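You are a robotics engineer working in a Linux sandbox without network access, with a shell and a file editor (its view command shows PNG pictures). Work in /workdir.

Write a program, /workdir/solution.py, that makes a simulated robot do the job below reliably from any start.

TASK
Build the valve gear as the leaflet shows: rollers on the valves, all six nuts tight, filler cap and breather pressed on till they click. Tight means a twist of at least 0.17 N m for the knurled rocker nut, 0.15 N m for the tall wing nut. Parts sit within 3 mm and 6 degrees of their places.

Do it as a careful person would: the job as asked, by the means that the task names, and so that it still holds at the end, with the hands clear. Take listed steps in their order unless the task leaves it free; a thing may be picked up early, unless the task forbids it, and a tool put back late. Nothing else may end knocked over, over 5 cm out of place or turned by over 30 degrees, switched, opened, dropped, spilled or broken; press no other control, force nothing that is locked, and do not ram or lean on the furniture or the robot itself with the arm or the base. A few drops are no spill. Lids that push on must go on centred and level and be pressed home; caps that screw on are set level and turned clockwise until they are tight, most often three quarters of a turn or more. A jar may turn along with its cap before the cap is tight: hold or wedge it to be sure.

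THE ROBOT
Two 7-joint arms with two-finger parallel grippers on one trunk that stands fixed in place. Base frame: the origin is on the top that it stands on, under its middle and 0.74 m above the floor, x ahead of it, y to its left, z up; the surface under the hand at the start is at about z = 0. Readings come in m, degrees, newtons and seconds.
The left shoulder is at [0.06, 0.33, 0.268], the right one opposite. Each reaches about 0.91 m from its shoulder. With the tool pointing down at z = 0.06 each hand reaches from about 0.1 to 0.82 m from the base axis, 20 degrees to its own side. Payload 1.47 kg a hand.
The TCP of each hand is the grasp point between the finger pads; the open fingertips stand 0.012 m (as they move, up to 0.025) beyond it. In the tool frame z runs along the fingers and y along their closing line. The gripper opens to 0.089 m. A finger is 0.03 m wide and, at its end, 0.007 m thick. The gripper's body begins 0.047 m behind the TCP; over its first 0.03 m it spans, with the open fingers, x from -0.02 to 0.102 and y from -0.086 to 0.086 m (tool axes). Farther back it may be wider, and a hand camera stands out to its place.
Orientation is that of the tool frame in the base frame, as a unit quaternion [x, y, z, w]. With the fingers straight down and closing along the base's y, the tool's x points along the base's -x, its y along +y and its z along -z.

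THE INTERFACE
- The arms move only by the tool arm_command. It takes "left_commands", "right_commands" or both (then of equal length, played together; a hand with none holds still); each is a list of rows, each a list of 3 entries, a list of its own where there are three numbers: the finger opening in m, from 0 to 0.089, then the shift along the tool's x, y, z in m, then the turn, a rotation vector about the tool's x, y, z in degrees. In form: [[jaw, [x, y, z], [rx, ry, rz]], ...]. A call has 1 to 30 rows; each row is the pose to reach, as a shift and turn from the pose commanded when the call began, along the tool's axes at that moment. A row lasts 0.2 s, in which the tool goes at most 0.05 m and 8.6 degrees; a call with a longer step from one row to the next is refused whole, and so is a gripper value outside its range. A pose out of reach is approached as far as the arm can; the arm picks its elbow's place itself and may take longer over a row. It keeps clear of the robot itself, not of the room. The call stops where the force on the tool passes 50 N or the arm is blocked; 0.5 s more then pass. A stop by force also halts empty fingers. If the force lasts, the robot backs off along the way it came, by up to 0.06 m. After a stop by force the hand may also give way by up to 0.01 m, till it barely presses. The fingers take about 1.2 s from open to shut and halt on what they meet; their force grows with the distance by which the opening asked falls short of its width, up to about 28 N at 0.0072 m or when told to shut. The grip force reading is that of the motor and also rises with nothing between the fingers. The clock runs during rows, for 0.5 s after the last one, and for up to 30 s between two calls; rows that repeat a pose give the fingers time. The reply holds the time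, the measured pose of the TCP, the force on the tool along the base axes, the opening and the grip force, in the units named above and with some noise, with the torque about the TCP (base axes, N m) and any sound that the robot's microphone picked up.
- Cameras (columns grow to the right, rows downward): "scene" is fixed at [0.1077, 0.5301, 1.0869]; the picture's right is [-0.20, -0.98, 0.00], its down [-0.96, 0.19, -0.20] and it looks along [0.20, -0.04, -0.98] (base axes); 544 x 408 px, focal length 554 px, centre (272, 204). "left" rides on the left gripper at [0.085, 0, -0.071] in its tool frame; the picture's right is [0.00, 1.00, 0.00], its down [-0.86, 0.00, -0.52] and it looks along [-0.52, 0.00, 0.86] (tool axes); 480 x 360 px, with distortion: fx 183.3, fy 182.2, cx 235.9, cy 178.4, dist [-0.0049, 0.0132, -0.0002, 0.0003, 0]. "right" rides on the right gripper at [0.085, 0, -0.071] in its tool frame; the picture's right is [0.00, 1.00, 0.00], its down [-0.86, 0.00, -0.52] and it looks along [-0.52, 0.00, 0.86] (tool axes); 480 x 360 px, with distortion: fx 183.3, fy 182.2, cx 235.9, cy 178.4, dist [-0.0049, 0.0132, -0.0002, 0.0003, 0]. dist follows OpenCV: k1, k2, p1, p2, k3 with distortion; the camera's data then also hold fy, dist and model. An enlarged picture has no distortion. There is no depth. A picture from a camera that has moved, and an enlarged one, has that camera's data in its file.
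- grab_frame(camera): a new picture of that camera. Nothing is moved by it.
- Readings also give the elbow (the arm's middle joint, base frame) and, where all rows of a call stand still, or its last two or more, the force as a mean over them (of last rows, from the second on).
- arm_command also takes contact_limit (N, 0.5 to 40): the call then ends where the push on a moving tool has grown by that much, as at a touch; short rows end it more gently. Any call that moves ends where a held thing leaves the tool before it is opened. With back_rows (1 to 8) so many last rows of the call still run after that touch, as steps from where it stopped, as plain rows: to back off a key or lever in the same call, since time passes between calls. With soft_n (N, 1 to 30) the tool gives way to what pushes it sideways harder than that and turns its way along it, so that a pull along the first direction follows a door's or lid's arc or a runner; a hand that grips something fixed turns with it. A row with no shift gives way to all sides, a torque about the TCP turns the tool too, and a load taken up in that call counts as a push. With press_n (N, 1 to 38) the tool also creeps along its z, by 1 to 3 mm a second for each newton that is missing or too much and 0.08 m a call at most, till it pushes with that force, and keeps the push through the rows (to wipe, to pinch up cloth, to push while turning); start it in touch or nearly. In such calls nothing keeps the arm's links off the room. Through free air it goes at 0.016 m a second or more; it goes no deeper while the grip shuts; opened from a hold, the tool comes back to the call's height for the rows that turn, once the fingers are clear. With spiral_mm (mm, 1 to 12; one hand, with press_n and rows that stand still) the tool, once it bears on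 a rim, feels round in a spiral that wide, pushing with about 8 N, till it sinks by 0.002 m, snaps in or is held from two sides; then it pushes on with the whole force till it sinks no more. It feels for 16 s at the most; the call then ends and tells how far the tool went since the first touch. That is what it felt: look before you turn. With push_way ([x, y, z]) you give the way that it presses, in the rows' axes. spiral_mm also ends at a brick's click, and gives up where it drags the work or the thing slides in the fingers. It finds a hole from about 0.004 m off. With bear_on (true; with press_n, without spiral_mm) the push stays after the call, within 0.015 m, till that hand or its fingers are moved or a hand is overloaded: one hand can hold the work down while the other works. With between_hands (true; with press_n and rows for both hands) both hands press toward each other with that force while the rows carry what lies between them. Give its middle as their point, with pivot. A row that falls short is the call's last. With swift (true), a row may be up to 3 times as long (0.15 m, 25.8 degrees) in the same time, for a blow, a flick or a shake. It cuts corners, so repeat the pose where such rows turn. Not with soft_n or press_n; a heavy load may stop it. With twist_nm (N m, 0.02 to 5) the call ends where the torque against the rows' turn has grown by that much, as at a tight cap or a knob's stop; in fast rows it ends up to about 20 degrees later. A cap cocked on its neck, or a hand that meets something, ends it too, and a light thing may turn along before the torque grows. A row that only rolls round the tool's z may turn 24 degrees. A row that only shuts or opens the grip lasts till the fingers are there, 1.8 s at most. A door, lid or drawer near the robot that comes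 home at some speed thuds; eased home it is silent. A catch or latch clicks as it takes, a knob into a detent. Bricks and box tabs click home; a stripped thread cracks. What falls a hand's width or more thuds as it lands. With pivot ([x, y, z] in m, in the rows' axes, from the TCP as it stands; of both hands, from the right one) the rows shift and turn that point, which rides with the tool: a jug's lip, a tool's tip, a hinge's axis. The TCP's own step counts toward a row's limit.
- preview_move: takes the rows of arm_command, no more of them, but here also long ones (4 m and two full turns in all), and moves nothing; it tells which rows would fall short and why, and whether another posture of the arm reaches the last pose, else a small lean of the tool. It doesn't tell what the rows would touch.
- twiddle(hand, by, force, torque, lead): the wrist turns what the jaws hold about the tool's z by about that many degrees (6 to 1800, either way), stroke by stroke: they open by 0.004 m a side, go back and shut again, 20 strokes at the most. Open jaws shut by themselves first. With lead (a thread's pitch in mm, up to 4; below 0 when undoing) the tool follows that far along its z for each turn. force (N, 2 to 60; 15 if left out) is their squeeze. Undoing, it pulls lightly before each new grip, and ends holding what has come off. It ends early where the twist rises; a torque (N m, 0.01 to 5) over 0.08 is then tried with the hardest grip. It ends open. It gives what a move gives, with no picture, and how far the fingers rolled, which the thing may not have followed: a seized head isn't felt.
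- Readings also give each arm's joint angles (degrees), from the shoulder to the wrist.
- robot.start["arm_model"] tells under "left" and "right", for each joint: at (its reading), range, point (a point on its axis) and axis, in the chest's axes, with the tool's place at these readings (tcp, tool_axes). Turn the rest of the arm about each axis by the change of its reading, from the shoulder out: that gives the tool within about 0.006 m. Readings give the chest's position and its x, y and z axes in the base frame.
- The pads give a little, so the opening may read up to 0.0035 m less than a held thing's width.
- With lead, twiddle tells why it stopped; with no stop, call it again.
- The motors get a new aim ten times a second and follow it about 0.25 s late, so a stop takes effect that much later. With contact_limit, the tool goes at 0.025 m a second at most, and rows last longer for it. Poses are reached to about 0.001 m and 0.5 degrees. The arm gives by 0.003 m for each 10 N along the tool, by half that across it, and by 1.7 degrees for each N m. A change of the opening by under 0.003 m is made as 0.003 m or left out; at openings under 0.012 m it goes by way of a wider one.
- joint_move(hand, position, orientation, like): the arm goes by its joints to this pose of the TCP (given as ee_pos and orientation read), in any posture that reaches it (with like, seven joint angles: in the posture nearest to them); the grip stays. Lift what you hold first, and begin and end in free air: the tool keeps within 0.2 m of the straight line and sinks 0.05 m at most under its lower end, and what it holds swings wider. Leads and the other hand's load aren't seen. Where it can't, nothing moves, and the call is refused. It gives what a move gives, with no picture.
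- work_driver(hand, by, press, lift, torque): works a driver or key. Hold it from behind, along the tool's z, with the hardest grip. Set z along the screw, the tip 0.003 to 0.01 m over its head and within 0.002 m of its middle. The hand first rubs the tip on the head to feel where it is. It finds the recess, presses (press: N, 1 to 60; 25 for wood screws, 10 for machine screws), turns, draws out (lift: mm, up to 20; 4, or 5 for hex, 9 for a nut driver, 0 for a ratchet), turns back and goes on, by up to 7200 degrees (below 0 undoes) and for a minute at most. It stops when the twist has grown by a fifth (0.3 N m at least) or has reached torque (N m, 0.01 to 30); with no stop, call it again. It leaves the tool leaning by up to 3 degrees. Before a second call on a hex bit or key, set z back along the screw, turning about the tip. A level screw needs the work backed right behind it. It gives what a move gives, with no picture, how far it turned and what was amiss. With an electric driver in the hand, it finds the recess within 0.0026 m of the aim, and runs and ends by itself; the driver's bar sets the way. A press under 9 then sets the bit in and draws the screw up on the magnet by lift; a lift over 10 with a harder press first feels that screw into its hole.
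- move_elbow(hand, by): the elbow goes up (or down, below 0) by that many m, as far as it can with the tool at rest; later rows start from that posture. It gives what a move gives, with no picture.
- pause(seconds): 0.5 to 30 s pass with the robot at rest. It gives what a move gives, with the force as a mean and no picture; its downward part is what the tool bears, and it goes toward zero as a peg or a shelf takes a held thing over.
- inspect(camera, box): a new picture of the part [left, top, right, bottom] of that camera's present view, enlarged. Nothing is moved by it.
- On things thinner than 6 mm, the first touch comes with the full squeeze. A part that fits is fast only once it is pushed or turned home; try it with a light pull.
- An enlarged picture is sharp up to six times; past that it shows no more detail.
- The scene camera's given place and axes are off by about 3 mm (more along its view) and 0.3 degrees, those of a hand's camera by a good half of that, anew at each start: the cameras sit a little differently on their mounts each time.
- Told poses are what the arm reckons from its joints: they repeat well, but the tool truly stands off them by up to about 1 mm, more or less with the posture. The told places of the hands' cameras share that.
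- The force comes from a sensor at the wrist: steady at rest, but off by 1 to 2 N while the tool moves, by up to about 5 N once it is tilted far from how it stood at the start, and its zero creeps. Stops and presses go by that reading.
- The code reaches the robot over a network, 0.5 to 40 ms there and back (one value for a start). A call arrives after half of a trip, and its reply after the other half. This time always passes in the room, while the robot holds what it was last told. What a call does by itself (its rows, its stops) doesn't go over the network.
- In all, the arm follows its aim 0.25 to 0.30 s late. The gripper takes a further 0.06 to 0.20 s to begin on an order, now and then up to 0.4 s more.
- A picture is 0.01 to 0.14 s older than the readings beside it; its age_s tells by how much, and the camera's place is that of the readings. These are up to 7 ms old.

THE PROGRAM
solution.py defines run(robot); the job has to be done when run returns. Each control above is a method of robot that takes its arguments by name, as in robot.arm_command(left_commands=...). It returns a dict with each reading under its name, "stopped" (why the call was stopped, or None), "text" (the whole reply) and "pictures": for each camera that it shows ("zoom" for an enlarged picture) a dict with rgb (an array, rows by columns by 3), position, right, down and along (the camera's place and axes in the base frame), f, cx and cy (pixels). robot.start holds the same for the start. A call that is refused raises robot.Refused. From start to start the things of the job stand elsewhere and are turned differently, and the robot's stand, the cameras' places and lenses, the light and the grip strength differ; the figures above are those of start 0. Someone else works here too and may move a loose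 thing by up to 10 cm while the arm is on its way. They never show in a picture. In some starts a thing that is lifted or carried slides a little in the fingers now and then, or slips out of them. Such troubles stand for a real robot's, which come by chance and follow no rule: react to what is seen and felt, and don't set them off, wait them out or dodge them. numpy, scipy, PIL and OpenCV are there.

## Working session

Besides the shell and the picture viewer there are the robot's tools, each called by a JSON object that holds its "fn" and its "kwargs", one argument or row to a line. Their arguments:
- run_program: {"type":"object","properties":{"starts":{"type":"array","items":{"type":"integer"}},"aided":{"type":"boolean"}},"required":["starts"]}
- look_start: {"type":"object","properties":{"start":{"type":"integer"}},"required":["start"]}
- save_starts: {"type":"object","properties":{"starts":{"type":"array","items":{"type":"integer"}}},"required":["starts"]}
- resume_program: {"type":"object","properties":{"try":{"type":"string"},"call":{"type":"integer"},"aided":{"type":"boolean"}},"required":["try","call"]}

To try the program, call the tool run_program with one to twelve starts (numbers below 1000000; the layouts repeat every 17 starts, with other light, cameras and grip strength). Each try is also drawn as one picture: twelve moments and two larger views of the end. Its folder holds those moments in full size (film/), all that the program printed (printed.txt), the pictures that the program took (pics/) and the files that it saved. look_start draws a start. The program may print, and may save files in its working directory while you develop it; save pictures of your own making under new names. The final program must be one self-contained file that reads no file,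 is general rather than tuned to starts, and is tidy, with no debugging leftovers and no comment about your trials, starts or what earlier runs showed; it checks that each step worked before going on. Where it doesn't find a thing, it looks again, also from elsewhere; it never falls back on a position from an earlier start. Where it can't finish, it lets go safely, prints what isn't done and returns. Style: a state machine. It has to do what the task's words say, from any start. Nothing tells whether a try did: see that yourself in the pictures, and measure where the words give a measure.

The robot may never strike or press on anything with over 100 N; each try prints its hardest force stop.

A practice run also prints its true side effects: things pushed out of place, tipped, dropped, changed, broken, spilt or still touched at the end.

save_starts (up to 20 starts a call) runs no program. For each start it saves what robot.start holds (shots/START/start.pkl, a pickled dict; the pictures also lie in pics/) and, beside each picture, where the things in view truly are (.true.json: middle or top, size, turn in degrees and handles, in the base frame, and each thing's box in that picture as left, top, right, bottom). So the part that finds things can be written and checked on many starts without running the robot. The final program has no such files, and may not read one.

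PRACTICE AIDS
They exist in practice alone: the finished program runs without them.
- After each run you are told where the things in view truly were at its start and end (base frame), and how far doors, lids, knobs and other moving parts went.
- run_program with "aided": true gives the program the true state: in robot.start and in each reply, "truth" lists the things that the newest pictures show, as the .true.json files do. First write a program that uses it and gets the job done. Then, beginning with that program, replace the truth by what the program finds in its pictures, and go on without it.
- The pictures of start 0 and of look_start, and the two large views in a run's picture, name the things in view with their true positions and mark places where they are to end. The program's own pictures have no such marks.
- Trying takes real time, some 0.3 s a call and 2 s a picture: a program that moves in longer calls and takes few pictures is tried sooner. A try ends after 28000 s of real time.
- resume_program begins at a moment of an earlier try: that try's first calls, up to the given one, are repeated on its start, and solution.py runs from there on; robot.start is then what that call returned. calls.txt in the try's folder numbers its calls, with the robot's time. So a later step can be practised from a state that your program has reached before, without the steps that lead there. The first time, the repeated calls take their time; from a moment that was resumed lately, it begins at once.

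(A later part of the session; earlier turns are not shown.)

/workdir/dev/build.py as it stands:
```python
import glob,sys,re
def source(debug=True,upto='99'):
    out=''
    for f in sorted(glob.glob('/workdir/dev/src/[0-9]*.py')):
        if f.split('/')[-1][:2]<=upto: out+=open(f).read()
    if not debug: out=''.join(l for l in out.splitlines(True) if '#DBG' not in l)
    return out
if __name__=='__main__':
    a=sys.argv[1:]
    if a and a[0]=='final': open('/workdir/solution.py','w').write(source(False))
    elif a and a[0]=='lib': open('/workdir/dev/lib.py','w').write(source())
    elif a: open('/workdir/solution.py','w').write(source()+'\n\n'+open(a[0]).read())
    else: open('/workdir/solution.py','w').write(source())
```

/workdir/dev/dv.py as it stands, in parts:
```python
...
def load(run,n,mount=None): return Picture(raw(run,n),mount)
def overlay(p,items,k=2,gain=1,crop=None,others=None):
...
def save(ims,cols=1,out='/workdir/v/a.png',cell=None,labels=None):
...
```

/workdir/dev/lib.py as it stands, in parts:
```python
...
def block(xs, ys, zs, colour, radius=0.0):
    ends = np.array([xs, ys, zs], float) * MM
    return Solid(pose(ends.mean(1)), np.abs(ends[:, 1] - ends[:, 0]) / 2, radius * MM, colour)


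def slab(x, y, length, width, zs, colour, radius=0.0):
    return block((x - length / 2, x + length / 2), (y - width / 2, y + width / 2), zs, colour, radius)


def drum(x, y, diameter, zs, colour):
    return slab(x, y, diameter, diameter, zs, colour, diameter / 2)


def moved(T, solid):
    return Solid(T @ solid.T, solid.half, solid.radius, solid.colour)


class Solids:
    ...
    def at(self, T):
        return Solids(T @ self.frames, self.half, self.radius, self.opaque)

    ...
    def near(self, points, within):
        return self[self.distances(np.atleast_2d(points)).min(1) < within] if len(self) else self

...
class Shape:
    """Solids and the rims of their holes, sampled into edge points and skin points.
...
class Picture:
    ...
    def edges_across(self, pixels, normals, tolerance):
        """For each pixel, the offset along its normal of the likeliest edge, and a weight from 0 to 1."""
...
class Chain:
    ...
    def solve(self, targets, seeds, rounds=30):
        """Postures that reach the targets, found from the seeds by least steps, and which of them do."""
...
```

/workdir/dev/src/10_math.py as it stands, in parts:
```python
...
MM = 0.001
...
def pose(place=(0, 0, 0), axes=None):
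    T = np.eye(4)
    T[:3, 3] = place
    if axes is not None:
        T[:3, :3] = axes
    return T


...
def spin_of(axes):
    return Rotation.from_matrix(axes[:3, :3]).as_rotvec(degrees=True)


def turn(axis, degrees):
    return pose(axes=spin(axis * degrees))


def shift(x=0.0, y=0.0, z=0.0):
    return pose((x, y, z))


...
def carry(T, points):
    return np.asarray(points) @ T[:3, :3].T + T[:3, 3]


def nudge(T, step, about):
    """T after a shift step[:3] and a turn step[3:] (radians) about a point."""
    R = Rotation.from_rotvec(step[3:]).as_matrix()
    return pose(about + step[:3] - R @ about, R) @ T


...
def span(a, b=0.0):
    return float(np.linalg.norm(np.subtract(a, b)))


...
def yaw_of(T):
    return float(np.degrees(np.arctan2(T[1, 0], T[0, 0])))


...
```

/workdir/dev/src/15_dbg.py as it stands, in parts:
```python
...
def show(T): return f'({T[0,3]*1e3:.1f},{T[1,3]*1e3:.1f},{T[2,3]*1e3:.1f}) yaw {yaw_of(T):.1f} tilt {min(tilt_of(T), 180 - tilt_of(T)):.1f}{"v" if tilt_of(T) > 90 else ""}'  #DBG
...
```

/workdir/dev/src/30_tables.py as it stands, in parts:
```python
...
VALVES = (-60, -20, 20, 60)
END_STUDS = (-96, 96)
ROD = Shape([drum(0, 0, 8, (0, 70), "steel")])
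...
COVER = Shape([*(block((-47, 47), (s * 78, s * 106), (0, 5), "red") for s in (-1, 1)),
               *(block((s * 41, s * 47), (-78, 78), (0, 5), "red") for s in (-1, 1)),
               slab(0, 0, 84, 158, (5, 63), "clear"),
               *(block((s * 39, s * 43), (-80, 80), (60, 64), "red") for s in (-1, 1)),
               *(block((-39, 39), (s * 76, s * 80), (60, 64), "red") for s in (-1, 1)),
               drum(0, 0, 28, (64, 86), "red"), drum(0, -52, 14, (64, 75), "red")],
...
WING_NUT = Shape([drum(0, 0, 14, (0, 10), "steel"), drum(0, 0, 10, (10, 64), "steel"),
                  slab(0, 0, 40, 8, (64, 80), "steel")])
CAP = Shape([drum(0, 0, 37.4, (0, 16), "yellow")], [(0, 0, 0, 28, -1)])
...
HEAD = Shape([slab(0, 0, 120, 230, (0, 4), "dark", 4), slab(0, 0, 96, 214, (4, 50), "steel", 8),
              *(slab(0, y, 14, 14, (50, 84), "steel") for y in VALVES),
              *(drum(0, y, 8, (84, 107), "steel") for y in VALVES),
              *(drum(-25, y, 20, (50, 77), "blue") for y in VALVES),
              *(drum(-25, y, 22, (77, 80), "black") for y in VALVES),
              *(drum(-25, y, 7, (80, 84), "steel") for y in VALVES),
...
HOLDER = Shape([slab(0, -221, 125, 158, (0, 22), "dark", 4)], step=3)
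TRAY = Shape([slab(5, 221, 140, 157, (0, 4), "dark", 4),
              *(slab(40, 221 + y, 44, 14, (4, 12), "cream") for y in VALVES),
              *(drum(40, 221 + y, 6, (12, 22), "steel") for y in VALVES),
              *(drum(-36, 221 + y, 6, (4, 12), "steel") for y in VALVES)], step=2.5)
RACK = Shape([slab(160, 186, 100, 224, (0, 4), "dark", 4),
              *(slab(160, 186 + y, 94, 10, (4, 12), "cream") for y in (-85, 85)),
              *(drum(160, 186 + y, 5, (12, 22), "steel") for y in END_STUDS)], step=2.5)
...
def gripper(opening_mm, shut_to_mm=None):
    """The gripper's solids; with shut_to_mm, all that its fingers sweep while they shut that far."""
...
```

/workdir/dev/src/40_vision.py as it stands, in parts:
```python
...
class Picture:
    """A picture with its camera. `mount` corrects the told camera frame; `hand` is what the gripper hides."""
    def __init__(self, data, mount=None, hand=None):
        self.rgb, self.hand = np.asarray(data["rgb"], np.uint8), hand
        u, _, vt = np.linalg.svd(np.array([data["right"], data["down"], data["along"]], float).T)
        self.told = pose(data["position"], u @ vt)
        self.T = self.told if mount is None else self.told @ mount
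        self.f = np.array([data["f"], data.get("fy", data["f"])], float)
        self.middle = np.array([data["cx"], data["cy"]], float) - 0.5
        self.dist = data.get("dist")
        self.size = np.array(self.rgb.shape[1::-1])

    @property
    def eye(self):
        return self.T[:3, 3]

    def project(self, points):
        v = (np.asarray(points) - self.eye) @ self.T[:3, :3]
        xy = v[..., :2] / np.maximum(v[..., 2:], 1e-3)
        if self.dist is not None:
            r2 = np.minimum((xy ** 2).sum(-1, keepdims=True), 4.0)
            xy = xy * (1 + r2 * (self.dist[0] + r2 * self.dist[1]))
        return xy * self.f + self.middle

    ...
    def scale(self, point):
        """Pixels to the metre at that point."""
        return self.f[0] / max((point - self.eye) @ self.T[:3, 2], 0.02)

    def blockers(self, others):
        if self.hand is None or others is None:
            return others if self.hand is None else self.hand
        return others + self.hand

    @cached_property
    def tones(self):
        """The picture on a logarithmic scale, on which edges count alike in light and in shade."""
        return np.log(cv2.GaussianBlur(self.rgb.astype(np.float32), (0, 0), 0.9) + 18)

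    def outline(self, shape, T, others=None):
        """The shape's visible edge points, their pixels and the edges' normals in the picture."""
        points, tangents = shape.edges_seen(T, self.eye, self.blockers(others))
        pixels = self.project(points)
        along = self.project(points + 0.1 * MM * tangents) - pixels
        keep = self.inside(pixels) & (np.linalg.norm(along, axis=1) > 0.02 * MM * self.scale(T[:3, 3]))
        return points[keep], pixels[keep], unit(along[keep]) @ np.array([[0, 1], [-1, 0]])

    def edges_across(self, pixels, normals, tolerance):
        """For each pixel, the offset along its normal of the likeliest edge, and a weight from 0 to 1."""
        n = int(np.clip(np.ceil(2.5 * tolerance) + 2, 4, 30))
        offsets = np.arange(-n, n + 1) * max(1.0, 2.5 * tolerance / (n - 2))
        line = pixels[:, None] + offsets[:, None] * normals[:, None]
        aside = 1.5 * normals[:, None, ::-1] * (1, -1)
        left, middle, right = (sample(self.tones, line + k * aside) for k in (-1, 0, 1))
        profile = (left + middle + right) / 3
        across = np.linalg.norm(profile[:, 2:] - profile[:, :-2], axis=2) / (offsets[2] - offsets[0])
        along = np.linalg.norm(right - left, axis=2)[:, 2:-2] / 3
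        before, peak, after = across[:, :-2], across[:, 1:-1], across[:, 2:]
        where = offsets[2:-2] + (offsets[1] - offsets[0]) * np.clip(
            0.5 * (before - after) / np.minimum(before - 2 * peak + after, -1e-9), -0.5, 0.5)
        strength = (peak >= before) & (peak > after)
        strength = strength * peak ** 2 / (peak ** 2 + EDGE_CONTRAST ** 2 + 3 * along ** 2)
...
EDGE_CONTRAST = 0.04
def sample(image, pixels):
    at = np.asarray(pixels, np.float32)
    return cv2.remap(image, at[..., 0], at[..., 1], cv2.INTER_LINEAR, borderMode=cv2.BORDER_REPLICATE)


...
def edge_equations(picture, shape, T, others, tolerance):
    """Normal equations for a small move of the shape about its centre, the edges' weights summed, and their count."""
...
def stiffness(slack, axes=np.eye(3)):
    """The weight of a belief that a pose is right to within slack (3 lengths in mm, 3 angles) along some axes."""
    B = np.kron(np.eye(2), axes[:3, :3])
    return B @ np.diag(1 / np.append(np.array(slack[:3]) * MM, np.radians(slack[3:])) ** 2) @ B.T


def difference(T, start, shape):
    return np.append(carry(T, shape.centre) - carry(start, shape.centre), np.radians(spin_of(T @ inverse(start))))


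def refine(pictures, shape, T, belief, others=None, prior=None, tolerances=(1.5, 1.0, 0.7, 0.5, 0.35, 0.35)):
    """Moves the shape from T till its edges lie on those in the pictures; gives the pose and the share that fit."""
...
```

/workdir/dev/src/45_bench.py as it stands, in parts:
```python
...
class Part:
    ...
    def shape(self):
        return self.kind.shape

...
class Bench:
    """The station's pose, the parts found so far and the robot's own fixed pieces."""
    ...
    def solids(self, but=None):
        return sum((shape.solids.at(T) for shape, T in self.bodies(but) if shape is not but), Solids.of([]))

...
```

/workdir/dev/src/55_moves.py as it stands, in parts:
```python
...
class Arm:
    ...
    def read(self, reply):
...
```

```bash
cd /workdir; python3 - <<'E'
f='dev/src/40_vision.py'; s=open(f).read()
s=s.replace('''    def outline(self, shape, T, others=None):''','''    @cached_property
    def ridges(self):
        """Thin lines along the edges, as two channels that hold twice the edge's direction."""
        gx, gy = (cv2.Sobel(self.tones, cv2.CV_32F, dx, 1 - dx, scale=0.125) for dx in (1, 0))
        xx, yy, xy = (gx * gx).sum(2), (gy * gy).sum(2), (gx * gy).sum(2)
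        power, way = xx + yy, 0.5 * np.arctan2(2 * xy, xx - yy)
        here = np.dstack(np.meshgrid(*map(np.arange, self.size)))
        across = np.dstack([np.cos(way), np.sin(way)])
        crest = (power >= sample(power, here + across)) & (power > sample(power, here - across))
        weight = crest * np.abs(across).max(2) / (power + EDGE_CONTRAST ** 2)
        return np.dstack([(xx - yy) * weight, 2 * xy * weight]).astype(np.float32)

    def spread_ridges(self, sigma):
        sigma = max(0.8, round(sigma * 2) / 2)
        if sigma not in self.spreads:
            blurred = cv2.GaussianBlur(self.ridges, (0, 0), sigma) * np.float32(2.6 * sigma)
            self.spreads[sigma] = blurred / np.maximum(1, np.linalg.norm(blurred, axis=2, keepdims=True))
        return self.spreads[sigma]

    def outline(self, shape, T, others=None):''')
s=s.replace("        self.size = np.array(self.rgb.shape[1::-1])\n","        self.size, self.spreads = np.array(self.rgb.shape[1::-1]), {}\n")
s+='''

def box_of_shifts(reach, step, axes=np.eye(3)):
    """A grid of shifts out to reach (three lengths, mm) along some axes."""
    ranges = [np.arange(-int(r / step), int(r / step) + 1) * step * MM for r in reach]
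    return np.stack(np.meshgrid(*ranges), -1).reshape(-1, 3) @ axes[:3, :3].T


def edge_scores(picture, shape, T, shifts, blur, others):
    """For each shift of the shape, how well its edges lie on the picture's, summed; and the number of edge points."""
    centre = carry(T, shape.centre)
    _, pixels, normals = picture.outline(shape, T, others)
    if not len(pixels):
        return np.zeros(len(shifts)), 0
    every = max(1, len(pixels) // (150 if len(shifts) > 1 else 2000))
    count, pixels, (nx, ny) = len(pixels), pixels[::every], normals[::every].T
    moves = picture.project(centre + shifts) - picture.project(centre)
    found = sample(picture.spread_ridges(blur * picture.scale(centre)), moves[:, None] + pixels)
    return (found[..., 0] @ (nx * nx - ny * ny) + found[..., 1] @ (2 * nx * ny)) * count / len(pixels), count


def slide(pictures, shape, T, shifts, blur, others=None):
    """T moved by whichever of the shifts suits the edges best."""
    scores = sum(edge_scores(p, shape, T, shifts, blur * MM, others)[0] for p in pictures)
    return pose(shifts[np.argmax(scores)]) @ T


def calibrate(pictures, station):
    """Fits the head's pose and the error in the camera's mounting to pictures of the head from several sides."""
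    level = stiffness((50, 50, 0.5, 0.15, 0.15, 5))
    views = [slide([p], HEAD, station, box_of_shifts((7, 7, 0), 1), 1.2) for p in pictures]
    views = [refine([p], HEAD, T, stiffness((5, 5, 3, 0.3, 0.3, 1)))[0] for p, T in zip(pictures, views)]
    prior, mount = shift(*station[:2, 3]) @ turn(Z, yaw_of(station)), np.zeros(6)
    A, b = np.zeros((12, 12)), np.zeros(12)
    A[:6, :6], A[6:, 6:] = level, stiffness((1.7, 1.7, 1.7, 0.2, 0.2, 0.2))
    for picture, T in zip(pictures, views):
        measured = edge_equations(picture, HEAD, T, None, 0.4 * MM)[0]
        weight = np.linalg.inv(np.linalg.inv(measured + np.eye(6)) + np.linalg.inv(stiffness((0.6,) * 3 + (0.1,) * 3)))
        R, arm = picture.told[:3, :3], carry(T, HEAD.centre) - picture.eye
        J = np.hstack([np.eye(6), -np.block([[R, np.cross(R.T, arm).T], [np.zeros((3, 3)), R]])])
        A, b = A + J.T @ weight @ J, b + J.T @ weight @ difference(T, prior, HEAD)
        say('  head view', show(T))  #DBG
    answer = np.linalg.solve(A, b)
    return nudge(prior, answer[:6], carry(prior, HEAD.centre)), nudge(pose(), answer[6:], np.zeros(3))
'''
s=s.replace("    prior, mount = shift(*station[:2, 3]) @ turn(Z, yaw_of(station)), np.zeros(6)\n","    prior = shift(*station[:2, 3]) @ turn(Z, yaw_of(station))\n")
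open(f,'w').write(s)
E
cat >> dev/dv.py <<'E'
def say(*a): print(*a)
TR=pickle.load(open('/workdir/dev/truth.pkl','rb'))
class Run:
    def __init__(s,name):
        s.d=f'/workdir/runs/{name}'; s.start=int(name.split('start')[-1]); s.meta={}
        for l in open(s.d+'/pictures.txt'): m=eval(l); s.meta[m['n']]=m
        s.log=open(s.d+'/log.txt').read().split('\n'); s.mount=None; s.H=shift(*TR[s.start%17]['H'],0)
        if os.path.exists(s.d+'/cal.pkl'): s.H,s.mount=pickle.load(open(s.d+'/cal.pkl','rb'))
    def pic(s,n):
        f=glob.glob(f'{s.d}/pics/{n:03d}_*.png')[0]; d=json.load(open(f[:-4]+'.json')); d['rgb']=np.array(Image.open(f).convert('RGB')); m=s.meta[n]
        p=Picture(d,np.array(m['mount']) if s.mount is None else s.mount,gripper(round(m['width']/MM)).at(np.array(m['tool']))); p.name=n; p.tool=np.array(m['tool']); p.truth=m.get('truth'); p.width=m['width']; return p
    def heads(s): return [s.pic(int(l.split()[1])) for l in s.log if l.startswith('head ')]
    def survey(s): return [s.pic(int(l.split()[1])) for l in s.log if l[:1].isdigit()]
    def closes(s,name=''):
        for l in s.log:
            if l.startswith('close') and name in l:
                c=np.array(eval('['+l.split('[')[1])); ns=eval('['+l.split('[')[2]); nm=l[6:l.index('[')-1]
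                th=[x for x in s.things() if x['name']==nm and span(x['centre'],c)<0.003]
                yield nm,c,(th[0] if th else None),[s.pic(n) for n in ns]
    def things(s): return pickle.load(open(s.d+'/things.pkl','rb'))
    def bench(s):
        b=Bench([np.array([0.06,0.33,0]),np.array([0.06,-0.33,0])]); b.station=s.H; return b
import os
D13=[f'013_start{s}' for s in (18,19,20,21,22,23,24,25,26,28,30,33)]
E
cat > /tmp/t4.py <<'E'
from dv import *
import dv; dv.say=lambda *a:None
for name in D13:
    r=Run(name); r.mount=None; ps=r.heads(); H0=shift(*TR[r.start%17]['H'],0); t=time.time()
    H,m=calibrate(ps,H0); pickle.dump((H,m),open(r.d+'/cal.pkl','wb')); r.mount=m
    out=[]
    for p in r.heads():
        T,s=refine([p],HEAD,H,stiffness((3,3,1,0.1,0.1,0.5))); out.append(f'{(T[:3,3]-H[:3,3]).round(4)*1e3} {s:.2f}')
    print(name,show(H),(m[:3,3]*1e3).round(1),spin_of(m).round(2),*out,round(time.time()-t,1))
E
./py /tmp/t4.py
```

```text
013_start18 (290.7,391.2,0.0) yaw -0.1 tilt 0.2 [ 0.6 -1.3 -2.3] [ 0.06 -0.01 -0.08] [ 0.1 -0.   0.2] 0.62 [0.2 0.1 0.5] 0.54 [-0.  -0.7 -0.1] 0.62 [-0.4  0.7 -0.6] 0.53 0.5
013_start19 (240.7,41.6,0.1) yaw -0.2 tilt 0.1 [0.2 0.3 0.2] [ 0.05 -0.01 -0.06] [ 0.  -0.1  0.3] 0.68 [-0.1 -0.1  0.1] 0.59 [-0.1  0.  -0. ] 0.65 [ 0.1  0.2 -0.2] 0.59 0.4
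013_start20 (289.4,490.7,0.2) yaw -0.0 tilt 0.1 [ 0.2 -0.4 -0. ] [-0.08  0.03  0.  ] [ 0.3 -0.   0.2] 0.64 [-0.1 -0.2  0.3] 0.56 [-0.2 -0.1  0.2] 0.62 [-0.1  0.4 -0.4] 0.55 0.4
013_start21 (240.5,441.9,0.1) yaw 0.1 tilt 0.1 [-0.9 -0.1 -0.8] [-0.05  0.03  0.05] [0.1 0.  0.3] 0.66 [-0.1 -0.3  0.1] 0.58 [-0.   0.2 -0. ] 0.64 [-0.   0.1 -0.3] 0.57 0.4
013_start22 (290.4,191.1,0.1) yaw -0.2 tilt 0.1 [-0.8 -0.1  0.7] [ 0.04 -0.01 -0.02] [-0.1 -0.1  0.5] 0.58 [ 0.1 -0.1  0.3] 0.50 [-0.1  0.   0. ] 0.58 [-0.   0.1 -0.4] 0.48 0.4
013_start23 (290.0,391.6,0.2) yaw -0.2 tilt 0.2 [ 0.8  0.2 -0.7] [ 0.1   0.03 -0.03] [0.2 0.  0. ] 0.66 [-0.1 -0.4  0.3] 0.58 [-0.2 -0.   0.3] 0.65 [-0.   0.4 -0.4] 0.58 0.4
013_start24 (289.1,393.5,0.3) yaw 0.1 tilt 0.1 [-0.9 -1.6  2.3] [0.05 0.07 0.09] [-0.  -0.1  0.5] 0.63 [-0.   0.1  0.3] 0.55 [ 0.1 -0.   0.3] 0.62 [-0.   0.2 -0.3] 0.55 0.4
013_start25 (289.1,292.4,0.0) yaw 0.1 tilt 0.1 [ 1.6 -0.1 -1.1] [0.06 0.02 0.  ] [-0.   0.2  0.4] 0.65 [ 0.  -0.3  0.1] 0.57 [-0.  -0.1  0. ] 0.64 [-0.   0.2 -0.5] 0.58 0.4
013_start26 (239.3,543.5,0.1) yaw 0.3 tilt 0.1 [-2.2  0.5 -0.4] [-0.   -0.16 -0.03] [ 0.2 -0.   0. ] 0.64 [ 0.1 -0.3  0. ] 0.56 [-0.1  0.1  0.2] 0.62 [-0.2  0.2 -0.1] 0.55 0.4
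013_start28 (239.6,341.2,0.1) yaw 0.0 tilt 0.1 [-0.6  1.3  1.7] [-0.05 -0.08 -0.  ] [ 0.2 -0.3 -0.1] 0.57 [-0.2  0.1  0.2] 0.66 [-0.1 -0.1 -0.3] 0.58 [0.  0.2 0.6] 0.58 0.4
013_start30 (291.0,493.3,0.3) yaw 0.0 tilt 0.1 [ 0.5 -1.5  0.8] [ 0.02 -0.03 -0.02] [ 0.2 -0.   0.2] 0.59 [-0.1 -0.3  0.2] 0.49 [-0.2  0.1  0.3] 0.59 [-0.   0.2 -0. ] 0.49 0.4
013_start33 (289.7,193.6,0.0) yaw 0.0 tilt 0.1 [ 0.1 -0.5 -1. ] [0.01 0.04 0.  ] [-0.   0.1  0.2] 0.67 [ 0.1 -0.1  0.1] 0.59 [-0.  -0.2  0. ] 0.65 [-0.1  0.2 -0.4] 0.59 0.4
```

```bash
cd /workdir; cat > /tmp/t5.py <<'E'
from dv import *
ims=[]
r=Run('013_start20'); H=r.H
def stat(p,items,crop=8): return overlay(p,items,1.5,1.3,crop)
for nm,c,th,ps in r.closes():
    if nm=='tray' and len(ps)==4: ims+=[stat(p,[(TRAY,H)]) for p in ps[1:3]]
    if nm=='wing' and len(ps)==4: ims+=[stat(p,[(WING_NUT,H@shift(-0.036,-0.166,0.022))],25) for p in ps[1:3]]
    if nm=='holder': ims+=[stat(ps[1],[(HOLDER,H),(CAP,H@shift(-0.007,-0.221,0.022))]+[(ROD,H@shift(0.036,-0.221+y*MM,0.004)) for y in VALVES])]
    if 'cover' in nm:
        T=shift(*c[:2],0)@turn(Z,th['yaw']+90); T=slide(ps,COVER,T,box_of_shifts((5,5,0),1),1); T,s=refine(ps,COVER,T,stiffness((5,5,.5,.2,.2,3))); print(show(T),s); ims+=[stat(p,[(COVER,T)]) for p in ps]
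r=Run('013_start21'); H=r.H
for nm,c,th,ps in r.closes('gasket'): ims+=[stat(p,[(RACK,H)]) for p in ps]
save(ims,3,cell=(520,480))
E
./py /tmp/t5.py
```

```text
(430.6,333.7,-1.9) yaw 7.8 tilt 0.3 0.49679119638130975
```

View /workdir/v/a.png

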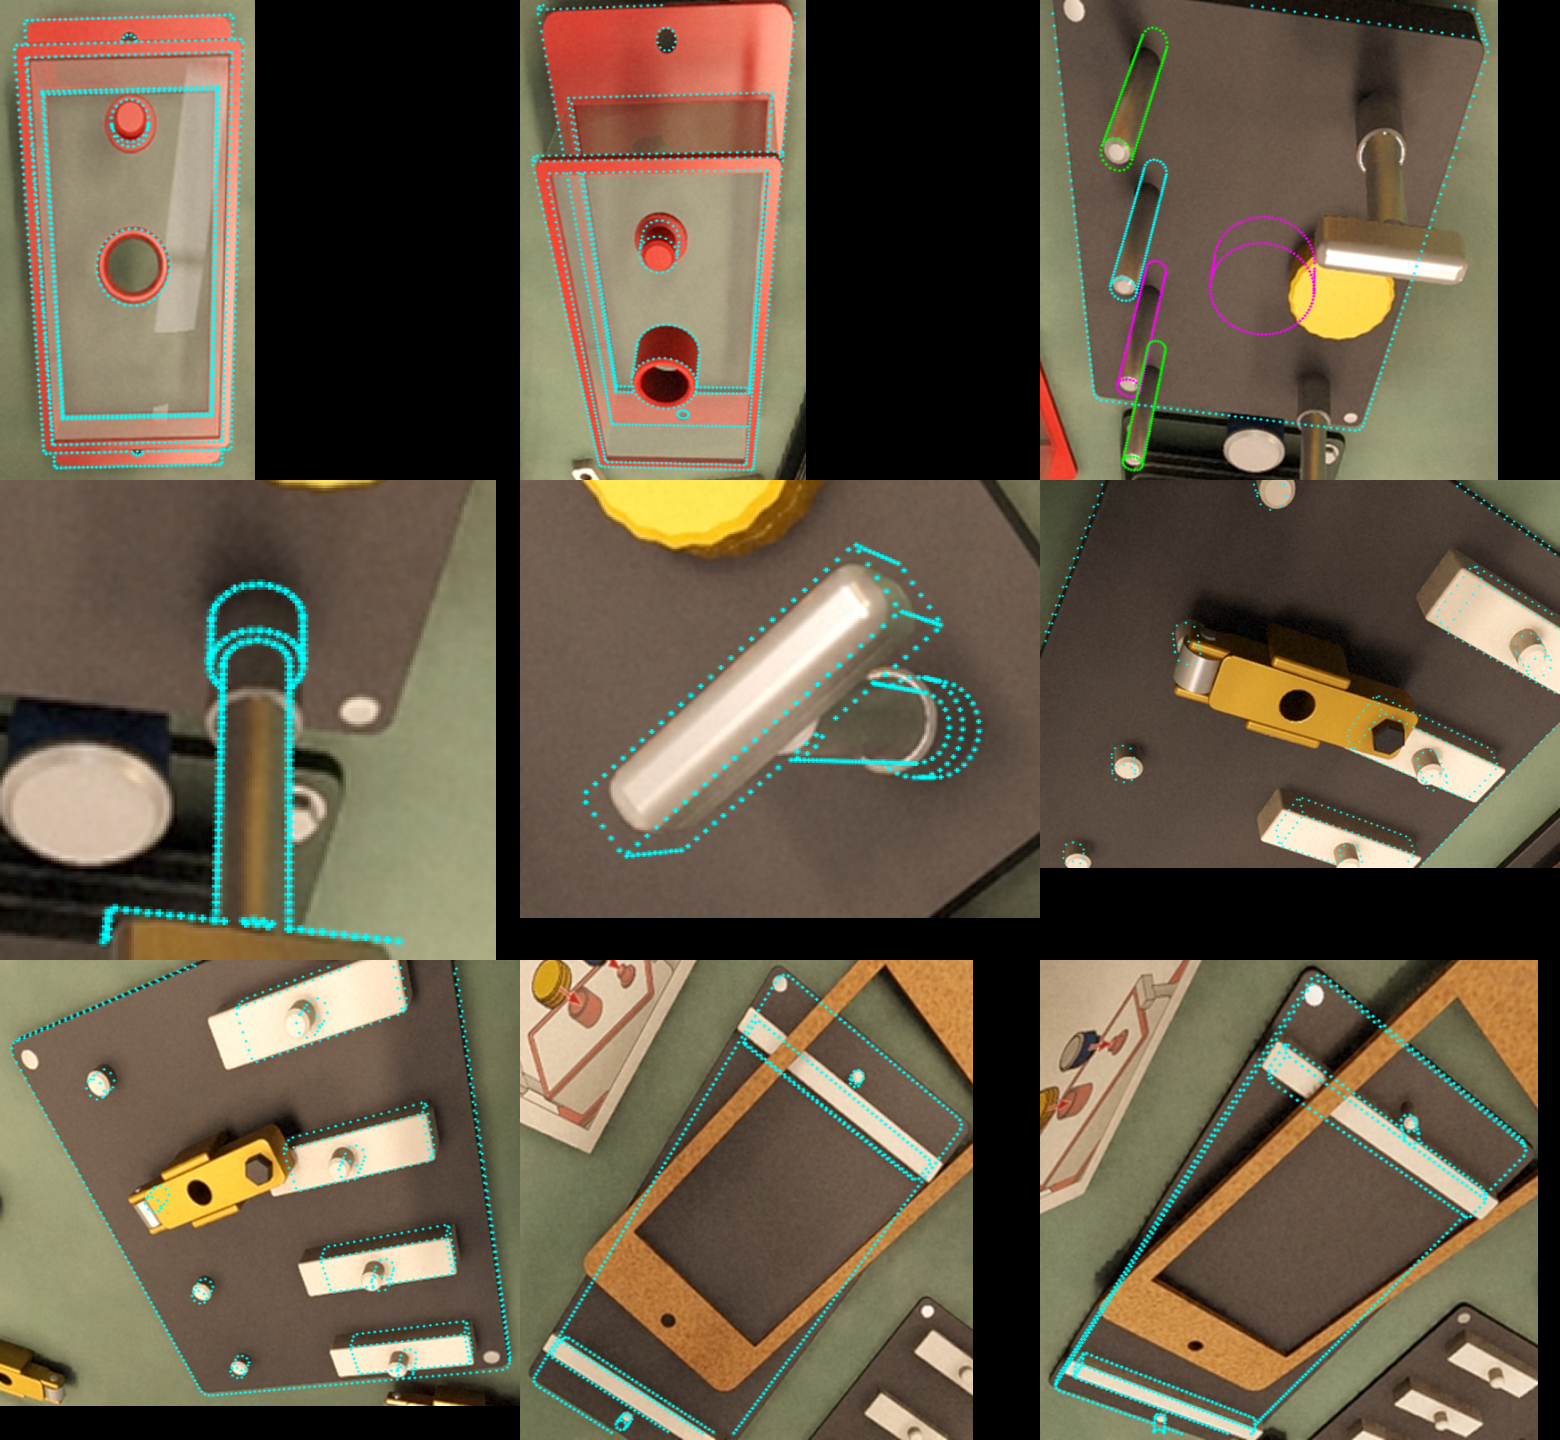

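```bash
cd /workdir; cat > dev/geo.py <<'E'
from dv import *
import sys
def B_head(p):
    return Shape([slab(0,0,p['bx'],p['by'],(0,p['bz']),"dark",p['br']), slab(0,0,p['px'],p['py'],(p['pz0'],50),"steel",p['pr']), slab(0,0,80,190,(p['bz'],p['pz0']),'clear'),
      *(slab(0,y,p['ped'],p['ped'],(50,p['pedz']),"steel") for y in VALVES), *(drum(0,y,p['st'],(p['pedz'],p['stz']-0.8),"steel") for y in VALVES),
      *(drum(-25,y,p['sp'],(50,p['rz0']),"blue") for y in VALVES), *(drum(-25,y,p['ret'],(p['rz0'],p['rz1']),"black") for y in VALVES),
      *(drum(-25,y,p['stem'],(p['rz1'],p['stemz']),"steel") for y in VALVES), *(drum(0,y,p['es'],(50,p['esz']),"steel") for y in END_STUDS)],
      [(25,y,50,p['hole'],1) for y in VALVES]+[(0,y,p['stz'],p['stop'],1) for y in VALVES],2.5)
P_head=dict(bx=124,by=232,bz=4,br=5,px=96,py=214,pz0=42,pr=8,ped=14.5,pedz=84,st=8,stz=107,sp=20,rz0=77,rz1=79,ret=22,stem=7,stemz=84,es=6,esz=75,hole=8.8,stop=6.4)
def B_rocker(p):
    return Shape([block((p['x0'],p['x1']),(-p['w'],p['w']),(p['z0'],p['z1']),"gold",p['r']),
      *(block((-p['c'],p['c']),(s*p['w'],s*p['cw']),(0,p['cz']),"gold") for s in (-1,1)),
      *(block((p['fx'],p['x0']),(s*p['fw0'],s*p['fw1']),(p['fz0'],p['fz1']),"gold") for s in (-1,1)),
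      moved(shift(p['rx']*MM,0,p['rz']*MM)@turn(X,90),drum(0,0,p['rd'],(-p['rw'],p['rw']),"steel")), drum(p['hx'],0,p['hd'],(p['z1'],p['hz']),"black")],
      [(0,0,p['z1'],p['hole'],1),(0,0,p['z0'],p['hole'],-1)])
P_rocker=dict(x0=-21,x1=30,w=7.5,z0=6,z1=16,r=1.5,c=10,cw=10.5,cz=15,fx=-30,fw0=5,fw1=7.5,fz0=7,fz1=15,rx=-26,rz=11,rd=10,rw=4.5,hx=25,hd=8.6,hz=19.5,hole=9)
def B_nut(p): return Shape([drum(0,0,p['d'],(p['z0'],p['z1']),"black"),drum(0,0,13.5,(0,p['z0']),"black")],[(0,0,p['z1'],p['h'],1)],1.2)
P_nut=dict(d=22,z0=4,z1=15,h=9)
def B_guide(p): return Shape([slab(0,0,p['a'],p['b'],(0,p['z']),"cream",p['r'])],[(0,y,p['z'],p['h'],1) for y in (-20,20)])
P_guide=dict(a=16,b=58,z=10,r=4,h=9)
def B_gasket(p): return Shape([*(block((s*p['wx'],s*p['x']),(-p['wy'],p['wy']),(0,4),"cork") for s in (-1,1)),*(block((-p['x'],p['x']),(s*p['wy'],s*p['y']),(0,4),"cork") for s in (-1,1))],[(0,y,4,p['h'],1) for y in END_STUDS],2.5)
P_gasket=dict(wx=39,x=47,wy=76,y=106,h=7)
def B_cover(p): return Shape([*(block((-p['x'],p['x']),(s*p['wy'],s*p['y']),(0,p['fz']),"red") for s in (-1,1)),*(block((s*p['wx'],s*p['x']),(-p['wy'],p['wy']),(0,p['fz']),"red") for s in (-1,1)),
      *(block((s*p['tx0'],s*p['tx1']),(-p['ty1'],p['ty1']),(p['tz0'],p['tz1']),"red") for s in (-1,1)),*(block((-p['tx0'],p['tx0']),(s*p['ty0'],s*p['ty1']),(p['tz0'],p['tz1']),"red") for s in (-1,1)),
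      drum(0,0,p['nd'],(p['nz0'],p['nz']),"red"),drum(0,p['sy'],p['sd'],(p['bz1'],p['sz']),"red"),drum(0,p['sy'],p['bd'],(p['bz1']-2,p['bz1']),"red")],[(0,y,p['fz'],p['h'],1) for y in END_STUDS]+[(0,0,p['nz'],p['ni'],1)],2.5)
P_cover=dict(x=47,y=106,wx=39,wy=76,fz=4,tx0=39,tx1=43,ty0=76,ty1=80,tz0=58,tz1=62,nd=28,nz0=62,nz=85,sy=-52,sd=12,sz=74,bd=20,bz1=64,h=7,ni=22)
def B_wing(p): return Shape([drum(0,0,p['hd'],(0,p['hz']),"steel"),drum(0,0,p['sd'],(p['hz'],p['z0']),"steel"),slab(0,0,p['l'],p['w'],(p['z0'],p['z1']),"steel",p['r'])])
P_wing=dict(hd=14,hz=20,sd=10,z0=64,z1=79,l=37,w=8,r=2)
def B_cap(p): return Shape([drum(0,0,p['d'],(0,p['z']),"yellow")])
P_cap=dict(d=37.4,z=16)
def B_rod(p): return Shape([drum(0,0,p['d'],(18,p['z']-1),"steel")],[(0,0,p['z'],p['t'],1)])
P_rod=dict(d=8,z=70,t=5.5)
def B_tray(p): return Shape([block((p['x0'],p['x1']),(p['y0'],p['y1']),(0,4),"dark",4),*(slab(p['bx'],p['c']+y,p['bl'],p['bw'],(4,p['bz']),"cream") for y in VALVES),
      *(drum(p['bx'],p['c']+y,p['pd'],(p['bz'],p['pz']),"steel") for y in VALVES),*(drum(p['nx'],p['c']+y,p['nd'],(4,p['nz']),"steel") for y in VALVES)],step=2.5)
P_tray=dict(x0=-65,x1=75,y0=142.5,y1=299.5,bx=37,c=221,bl=52,bw=14,bz=14,pd=7,pz=24,nx=-36,nd=6.5,nz=14)
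def B_rack(p): return Shape([block((p['x0'],p['x1']),(p['y0'],p['y1']),(0,4),"dark",4),*(slab(160,186+s*p['by'],p['bl'],p['bw'],(4,p['bz']),"cream") for s in (-1,1)),*(drum(160,186+y,p['pd'],(4,p['pz']),"steel") for y in END_STUDS)],step=2.5)
P_rack=dict(x0=108,x1=212,y0=72,y1=300,by=84,bl=102,bw=10,bz=12,pd=5,pz=18)
def B_holder(p): return Shape([block((p['x0'],p['x1']),(p['y0'],p['y1']),(0,p['z']),"dark",4)],step=3)
P_holder=dict(x0=-62,x1=62,y0=-300,y1=-142,z=22)
def B_breather(p): return Shape([drum(0,0,17.5,(0,p['z0']),"black"),drum(0,0,p['d'],(p['z0'],p['z1']),"blue"),drum(0,0,p['td'],(p['z1'],p['z2']),"steel")])
P_breather=dict(z0=11,d=24,z1=29,td=25,z2=33)
flat=stiffness((5,5,0.15,0.1,0.1,5))
def instances(kind,shape):
    out=[]
    for name in D13:
        r=Run(name); H=r.H; B=r.bench()
        if kind=='head': out+=[([p],H,stiffness((2,2,.5,.1,.1,.5)),None) for p in r.heads()[:4 if len(out)<12 else 0]]; continue
        for nm,c,th,ps in r.closes():
            T=None; bel=flat; oth=B.solids().near(c,0.05)
            if th is not None and th['tilt']==0 and abs(th['foot_top_z'][0])<0.001:
                if (kind,nm) in (('rocker','rocker arm'),('nut','knurled rocker nut'),('guide','pushrod guide'),('cover','clear rocker cover')): T=shift(*c[:2],H[2,3])@turn(Z,th['yaw']+90)
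            if kind=='gasket' and 'gasket' in nm and th['tilt']==0: T=shift(*c[:2],H[2,3]+0.012)@turn(Z,th['yaw']+90)
            if kind=='rack' and 'gasket' in nm and r.start%17 in (1,4,13) or kind=='tray' and nm=='tray' or kind=='holder' and nm=='holder': out+=[(ps,H,None,None)]
            if T is not None: out.append((ps,slide(ps,shape,T,box_of_shifts((5,5,0),0.7),0.8,oth),bel,oth))
            if nm=='holder' or nm=='wing':
                homes=dict(wing=[(-36,-166,22),(-36,-276,22)],cap=[(-36,-221,22)],rod=[(36,-221+y,4) for y in VALVES]).get(kind,[])
                out+=[(ps,H@shift(*np.array(h)*MM),flat,None) for h in homes]
    return out[:24]
def optimise(kind):
    B,P=globals()['B_'+kind],dict(globals()['P_'+kind]); inst=instances(kind,B(P))
    def score(S,tol):
        w=n=0
        for ps,T,bel,oth in inst:
            for p in ps:
                pts,px,nr=p.outline(S,T,oth)
                if len(px)>5: w+=p.edges_across(px,nr,max(0.8,tol*MM*p.scale(T[:3,3])))[1].sum(); n+=len(px)
        return w/n
    for step,tol in ((1,0.8),(0.5,0.45),(0.25,0.3)):
        S=B(P); inst=[(ps,T if bel is None else refine(ps,S,T,bel,oth,shift(z=(inst0[i]-T[2,3]))@T if step<1 else None)[0],bel,oth) for i,(ps,T,bel,oth) in enumerate(inst)] if step<1 or globals().update(inst0=[x[1][2,3] for x in inst]) is None else inst
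        best=score(S,tol)
        for k in P:
            for d in (step,-step):
                got=False
                for _ in range(4):
                    Q=dict(P); Q[k]+=d
                    try: s=score(B(Q),tol)
                    except Exception: break
                    if s>best+1e-4: P,best,got=Q,s,True
                    else: break
                if got: break
    print(kind,len(inst),round(best,3),' '.join(f'{k}={v:g}' for k,v in P.items()),flush=True)
    return inst,B(P)
if __name__=='__main__':
    for k in sys.argv[1:]: optimise(k)
E
(time ./py dev/geo.py head cover tray rack holder) 2>&1 | grep -v '^$' | grep -v -e user -e sys & (./py dev/geo.py rocker nut guide gasket wing cap rod); wait
```

```text
rocker 24 0.651 x0=-21 x1=30.5 w=7.5 z0=6.25 z1=16 r=2.5 c=9.5 cw=10 cz=15.75 fx=-29 fw0=4 fw1=4.5 fz0=7 fz1=15 rx=-24.5 rz=11 rd=10.75 rw=5.25 hx=24.75 hd=8.1 hz=19 hole=8.5
nut 24 0.672 d=22 z0=1.5 z1=14.75 h=9
guide 24 0.804 a=16 b=58 z=10 r=4.25 h=9
gasket 10 0.669 wx=38.75 x=47 wy=76 y=105.75 h=7
wing 24 0.536 hd=14 hz=22.5 sd=9.75 z0=65.25 z1=76.25 l=37.25 w=7.5 r=2.5
cap 18 0.257 d=37.4 z=14.25
rod 24 0.473 d=7.5 z=69.25 t=6.75
head 12 0.684 bx=125 by=233.25 bz=5.5 br=6 px=96 py=214 pz0=42.5 pr=8.25 ped=14.75 pedz=83.75 st=8 stz=106.5 sp=19.25 rz0=79 rz1=77.5 ret=21 stem=6.5 stemz=83 es=5.5 esz=74 hole=7.55 stop=5.65
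cover 12 0.646 x=47 y=106 wx=39.5 wy=76.25 fz=4.25 tx0=38 tx1=43 ty0=74.5 ty1=79.75 tz0=59 tz1=61 nd=27.5 nz0=63.25 nz=84 sy=-52 sd=11.5 sz=74 bd=19.75 bz1=64 h=7 ni=20
tray 6 0.572 x0=-64.25 x1=75.25 y0=144.25 y1=299.5 bx=37.25 c=222 bl=53.75 bw=14.25 bz=13.75 pd=6.25 pz=20 nx=-34 nd=6.25 nz=10.25
rack 3 0.492 x0=106.5 x1=214.25 y0=73.25 y1=296.5 by=86.25 bl=104.5 bw=10.5 bz=10.25 pd=5.25 pz=13.5
holder 12 0.527 x0=-62 x1=61.75 y0=-299.75 y1=-144 z=21.75
real	1m5.698s
```

```bash
cd /workdir; cat > /tmp/t6.py <<'E'
from geo import *
def upd(P,s):
    P=dict(P); P.update({k:float(v) for k,v in (x.split('=') for x in s.split())}); return P
ims=[]
for kind,s,idx in (('rocker','x0=-21 x1=30.5 w=7.5 z0=6.25 z1=16 r=2.5 c=9.5 cw=10 cz=15.75 fx=-29 fw0=4.5 fw1=7.5 fz0=7 fz1=15 rx=-25 rz=11 rd=10 rw=4.5 hx=25 hd=8.1 hz=19 hole=8.5',(0,3,5,8,11)),('nut','d=22 z0=3 z1=14.75 h=9',(0,3,7)),('wing','hd=14 hz=22.5 sd=9.75 z0=65.25 z1=76.25 l=37.25 w=7.5 r=2.5',(0,4)),('cap','d=37.4 z=15',(0,1))):
    S=globals()['B_'+kind](upd(globals()['P_'+kind],s)); inst=instances(kind,S)
    for i in idx:
        ps,T,bel,oth=inst[i]; T,sh=refine(ps,S,T,bel,oth); ims.append(overlay(ps[1],[(S,T)],2.5,1.3,12))
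save(ims,4,cell=(390,330))
E
./py /tmp/t6.py
```

```text
(no output)
```

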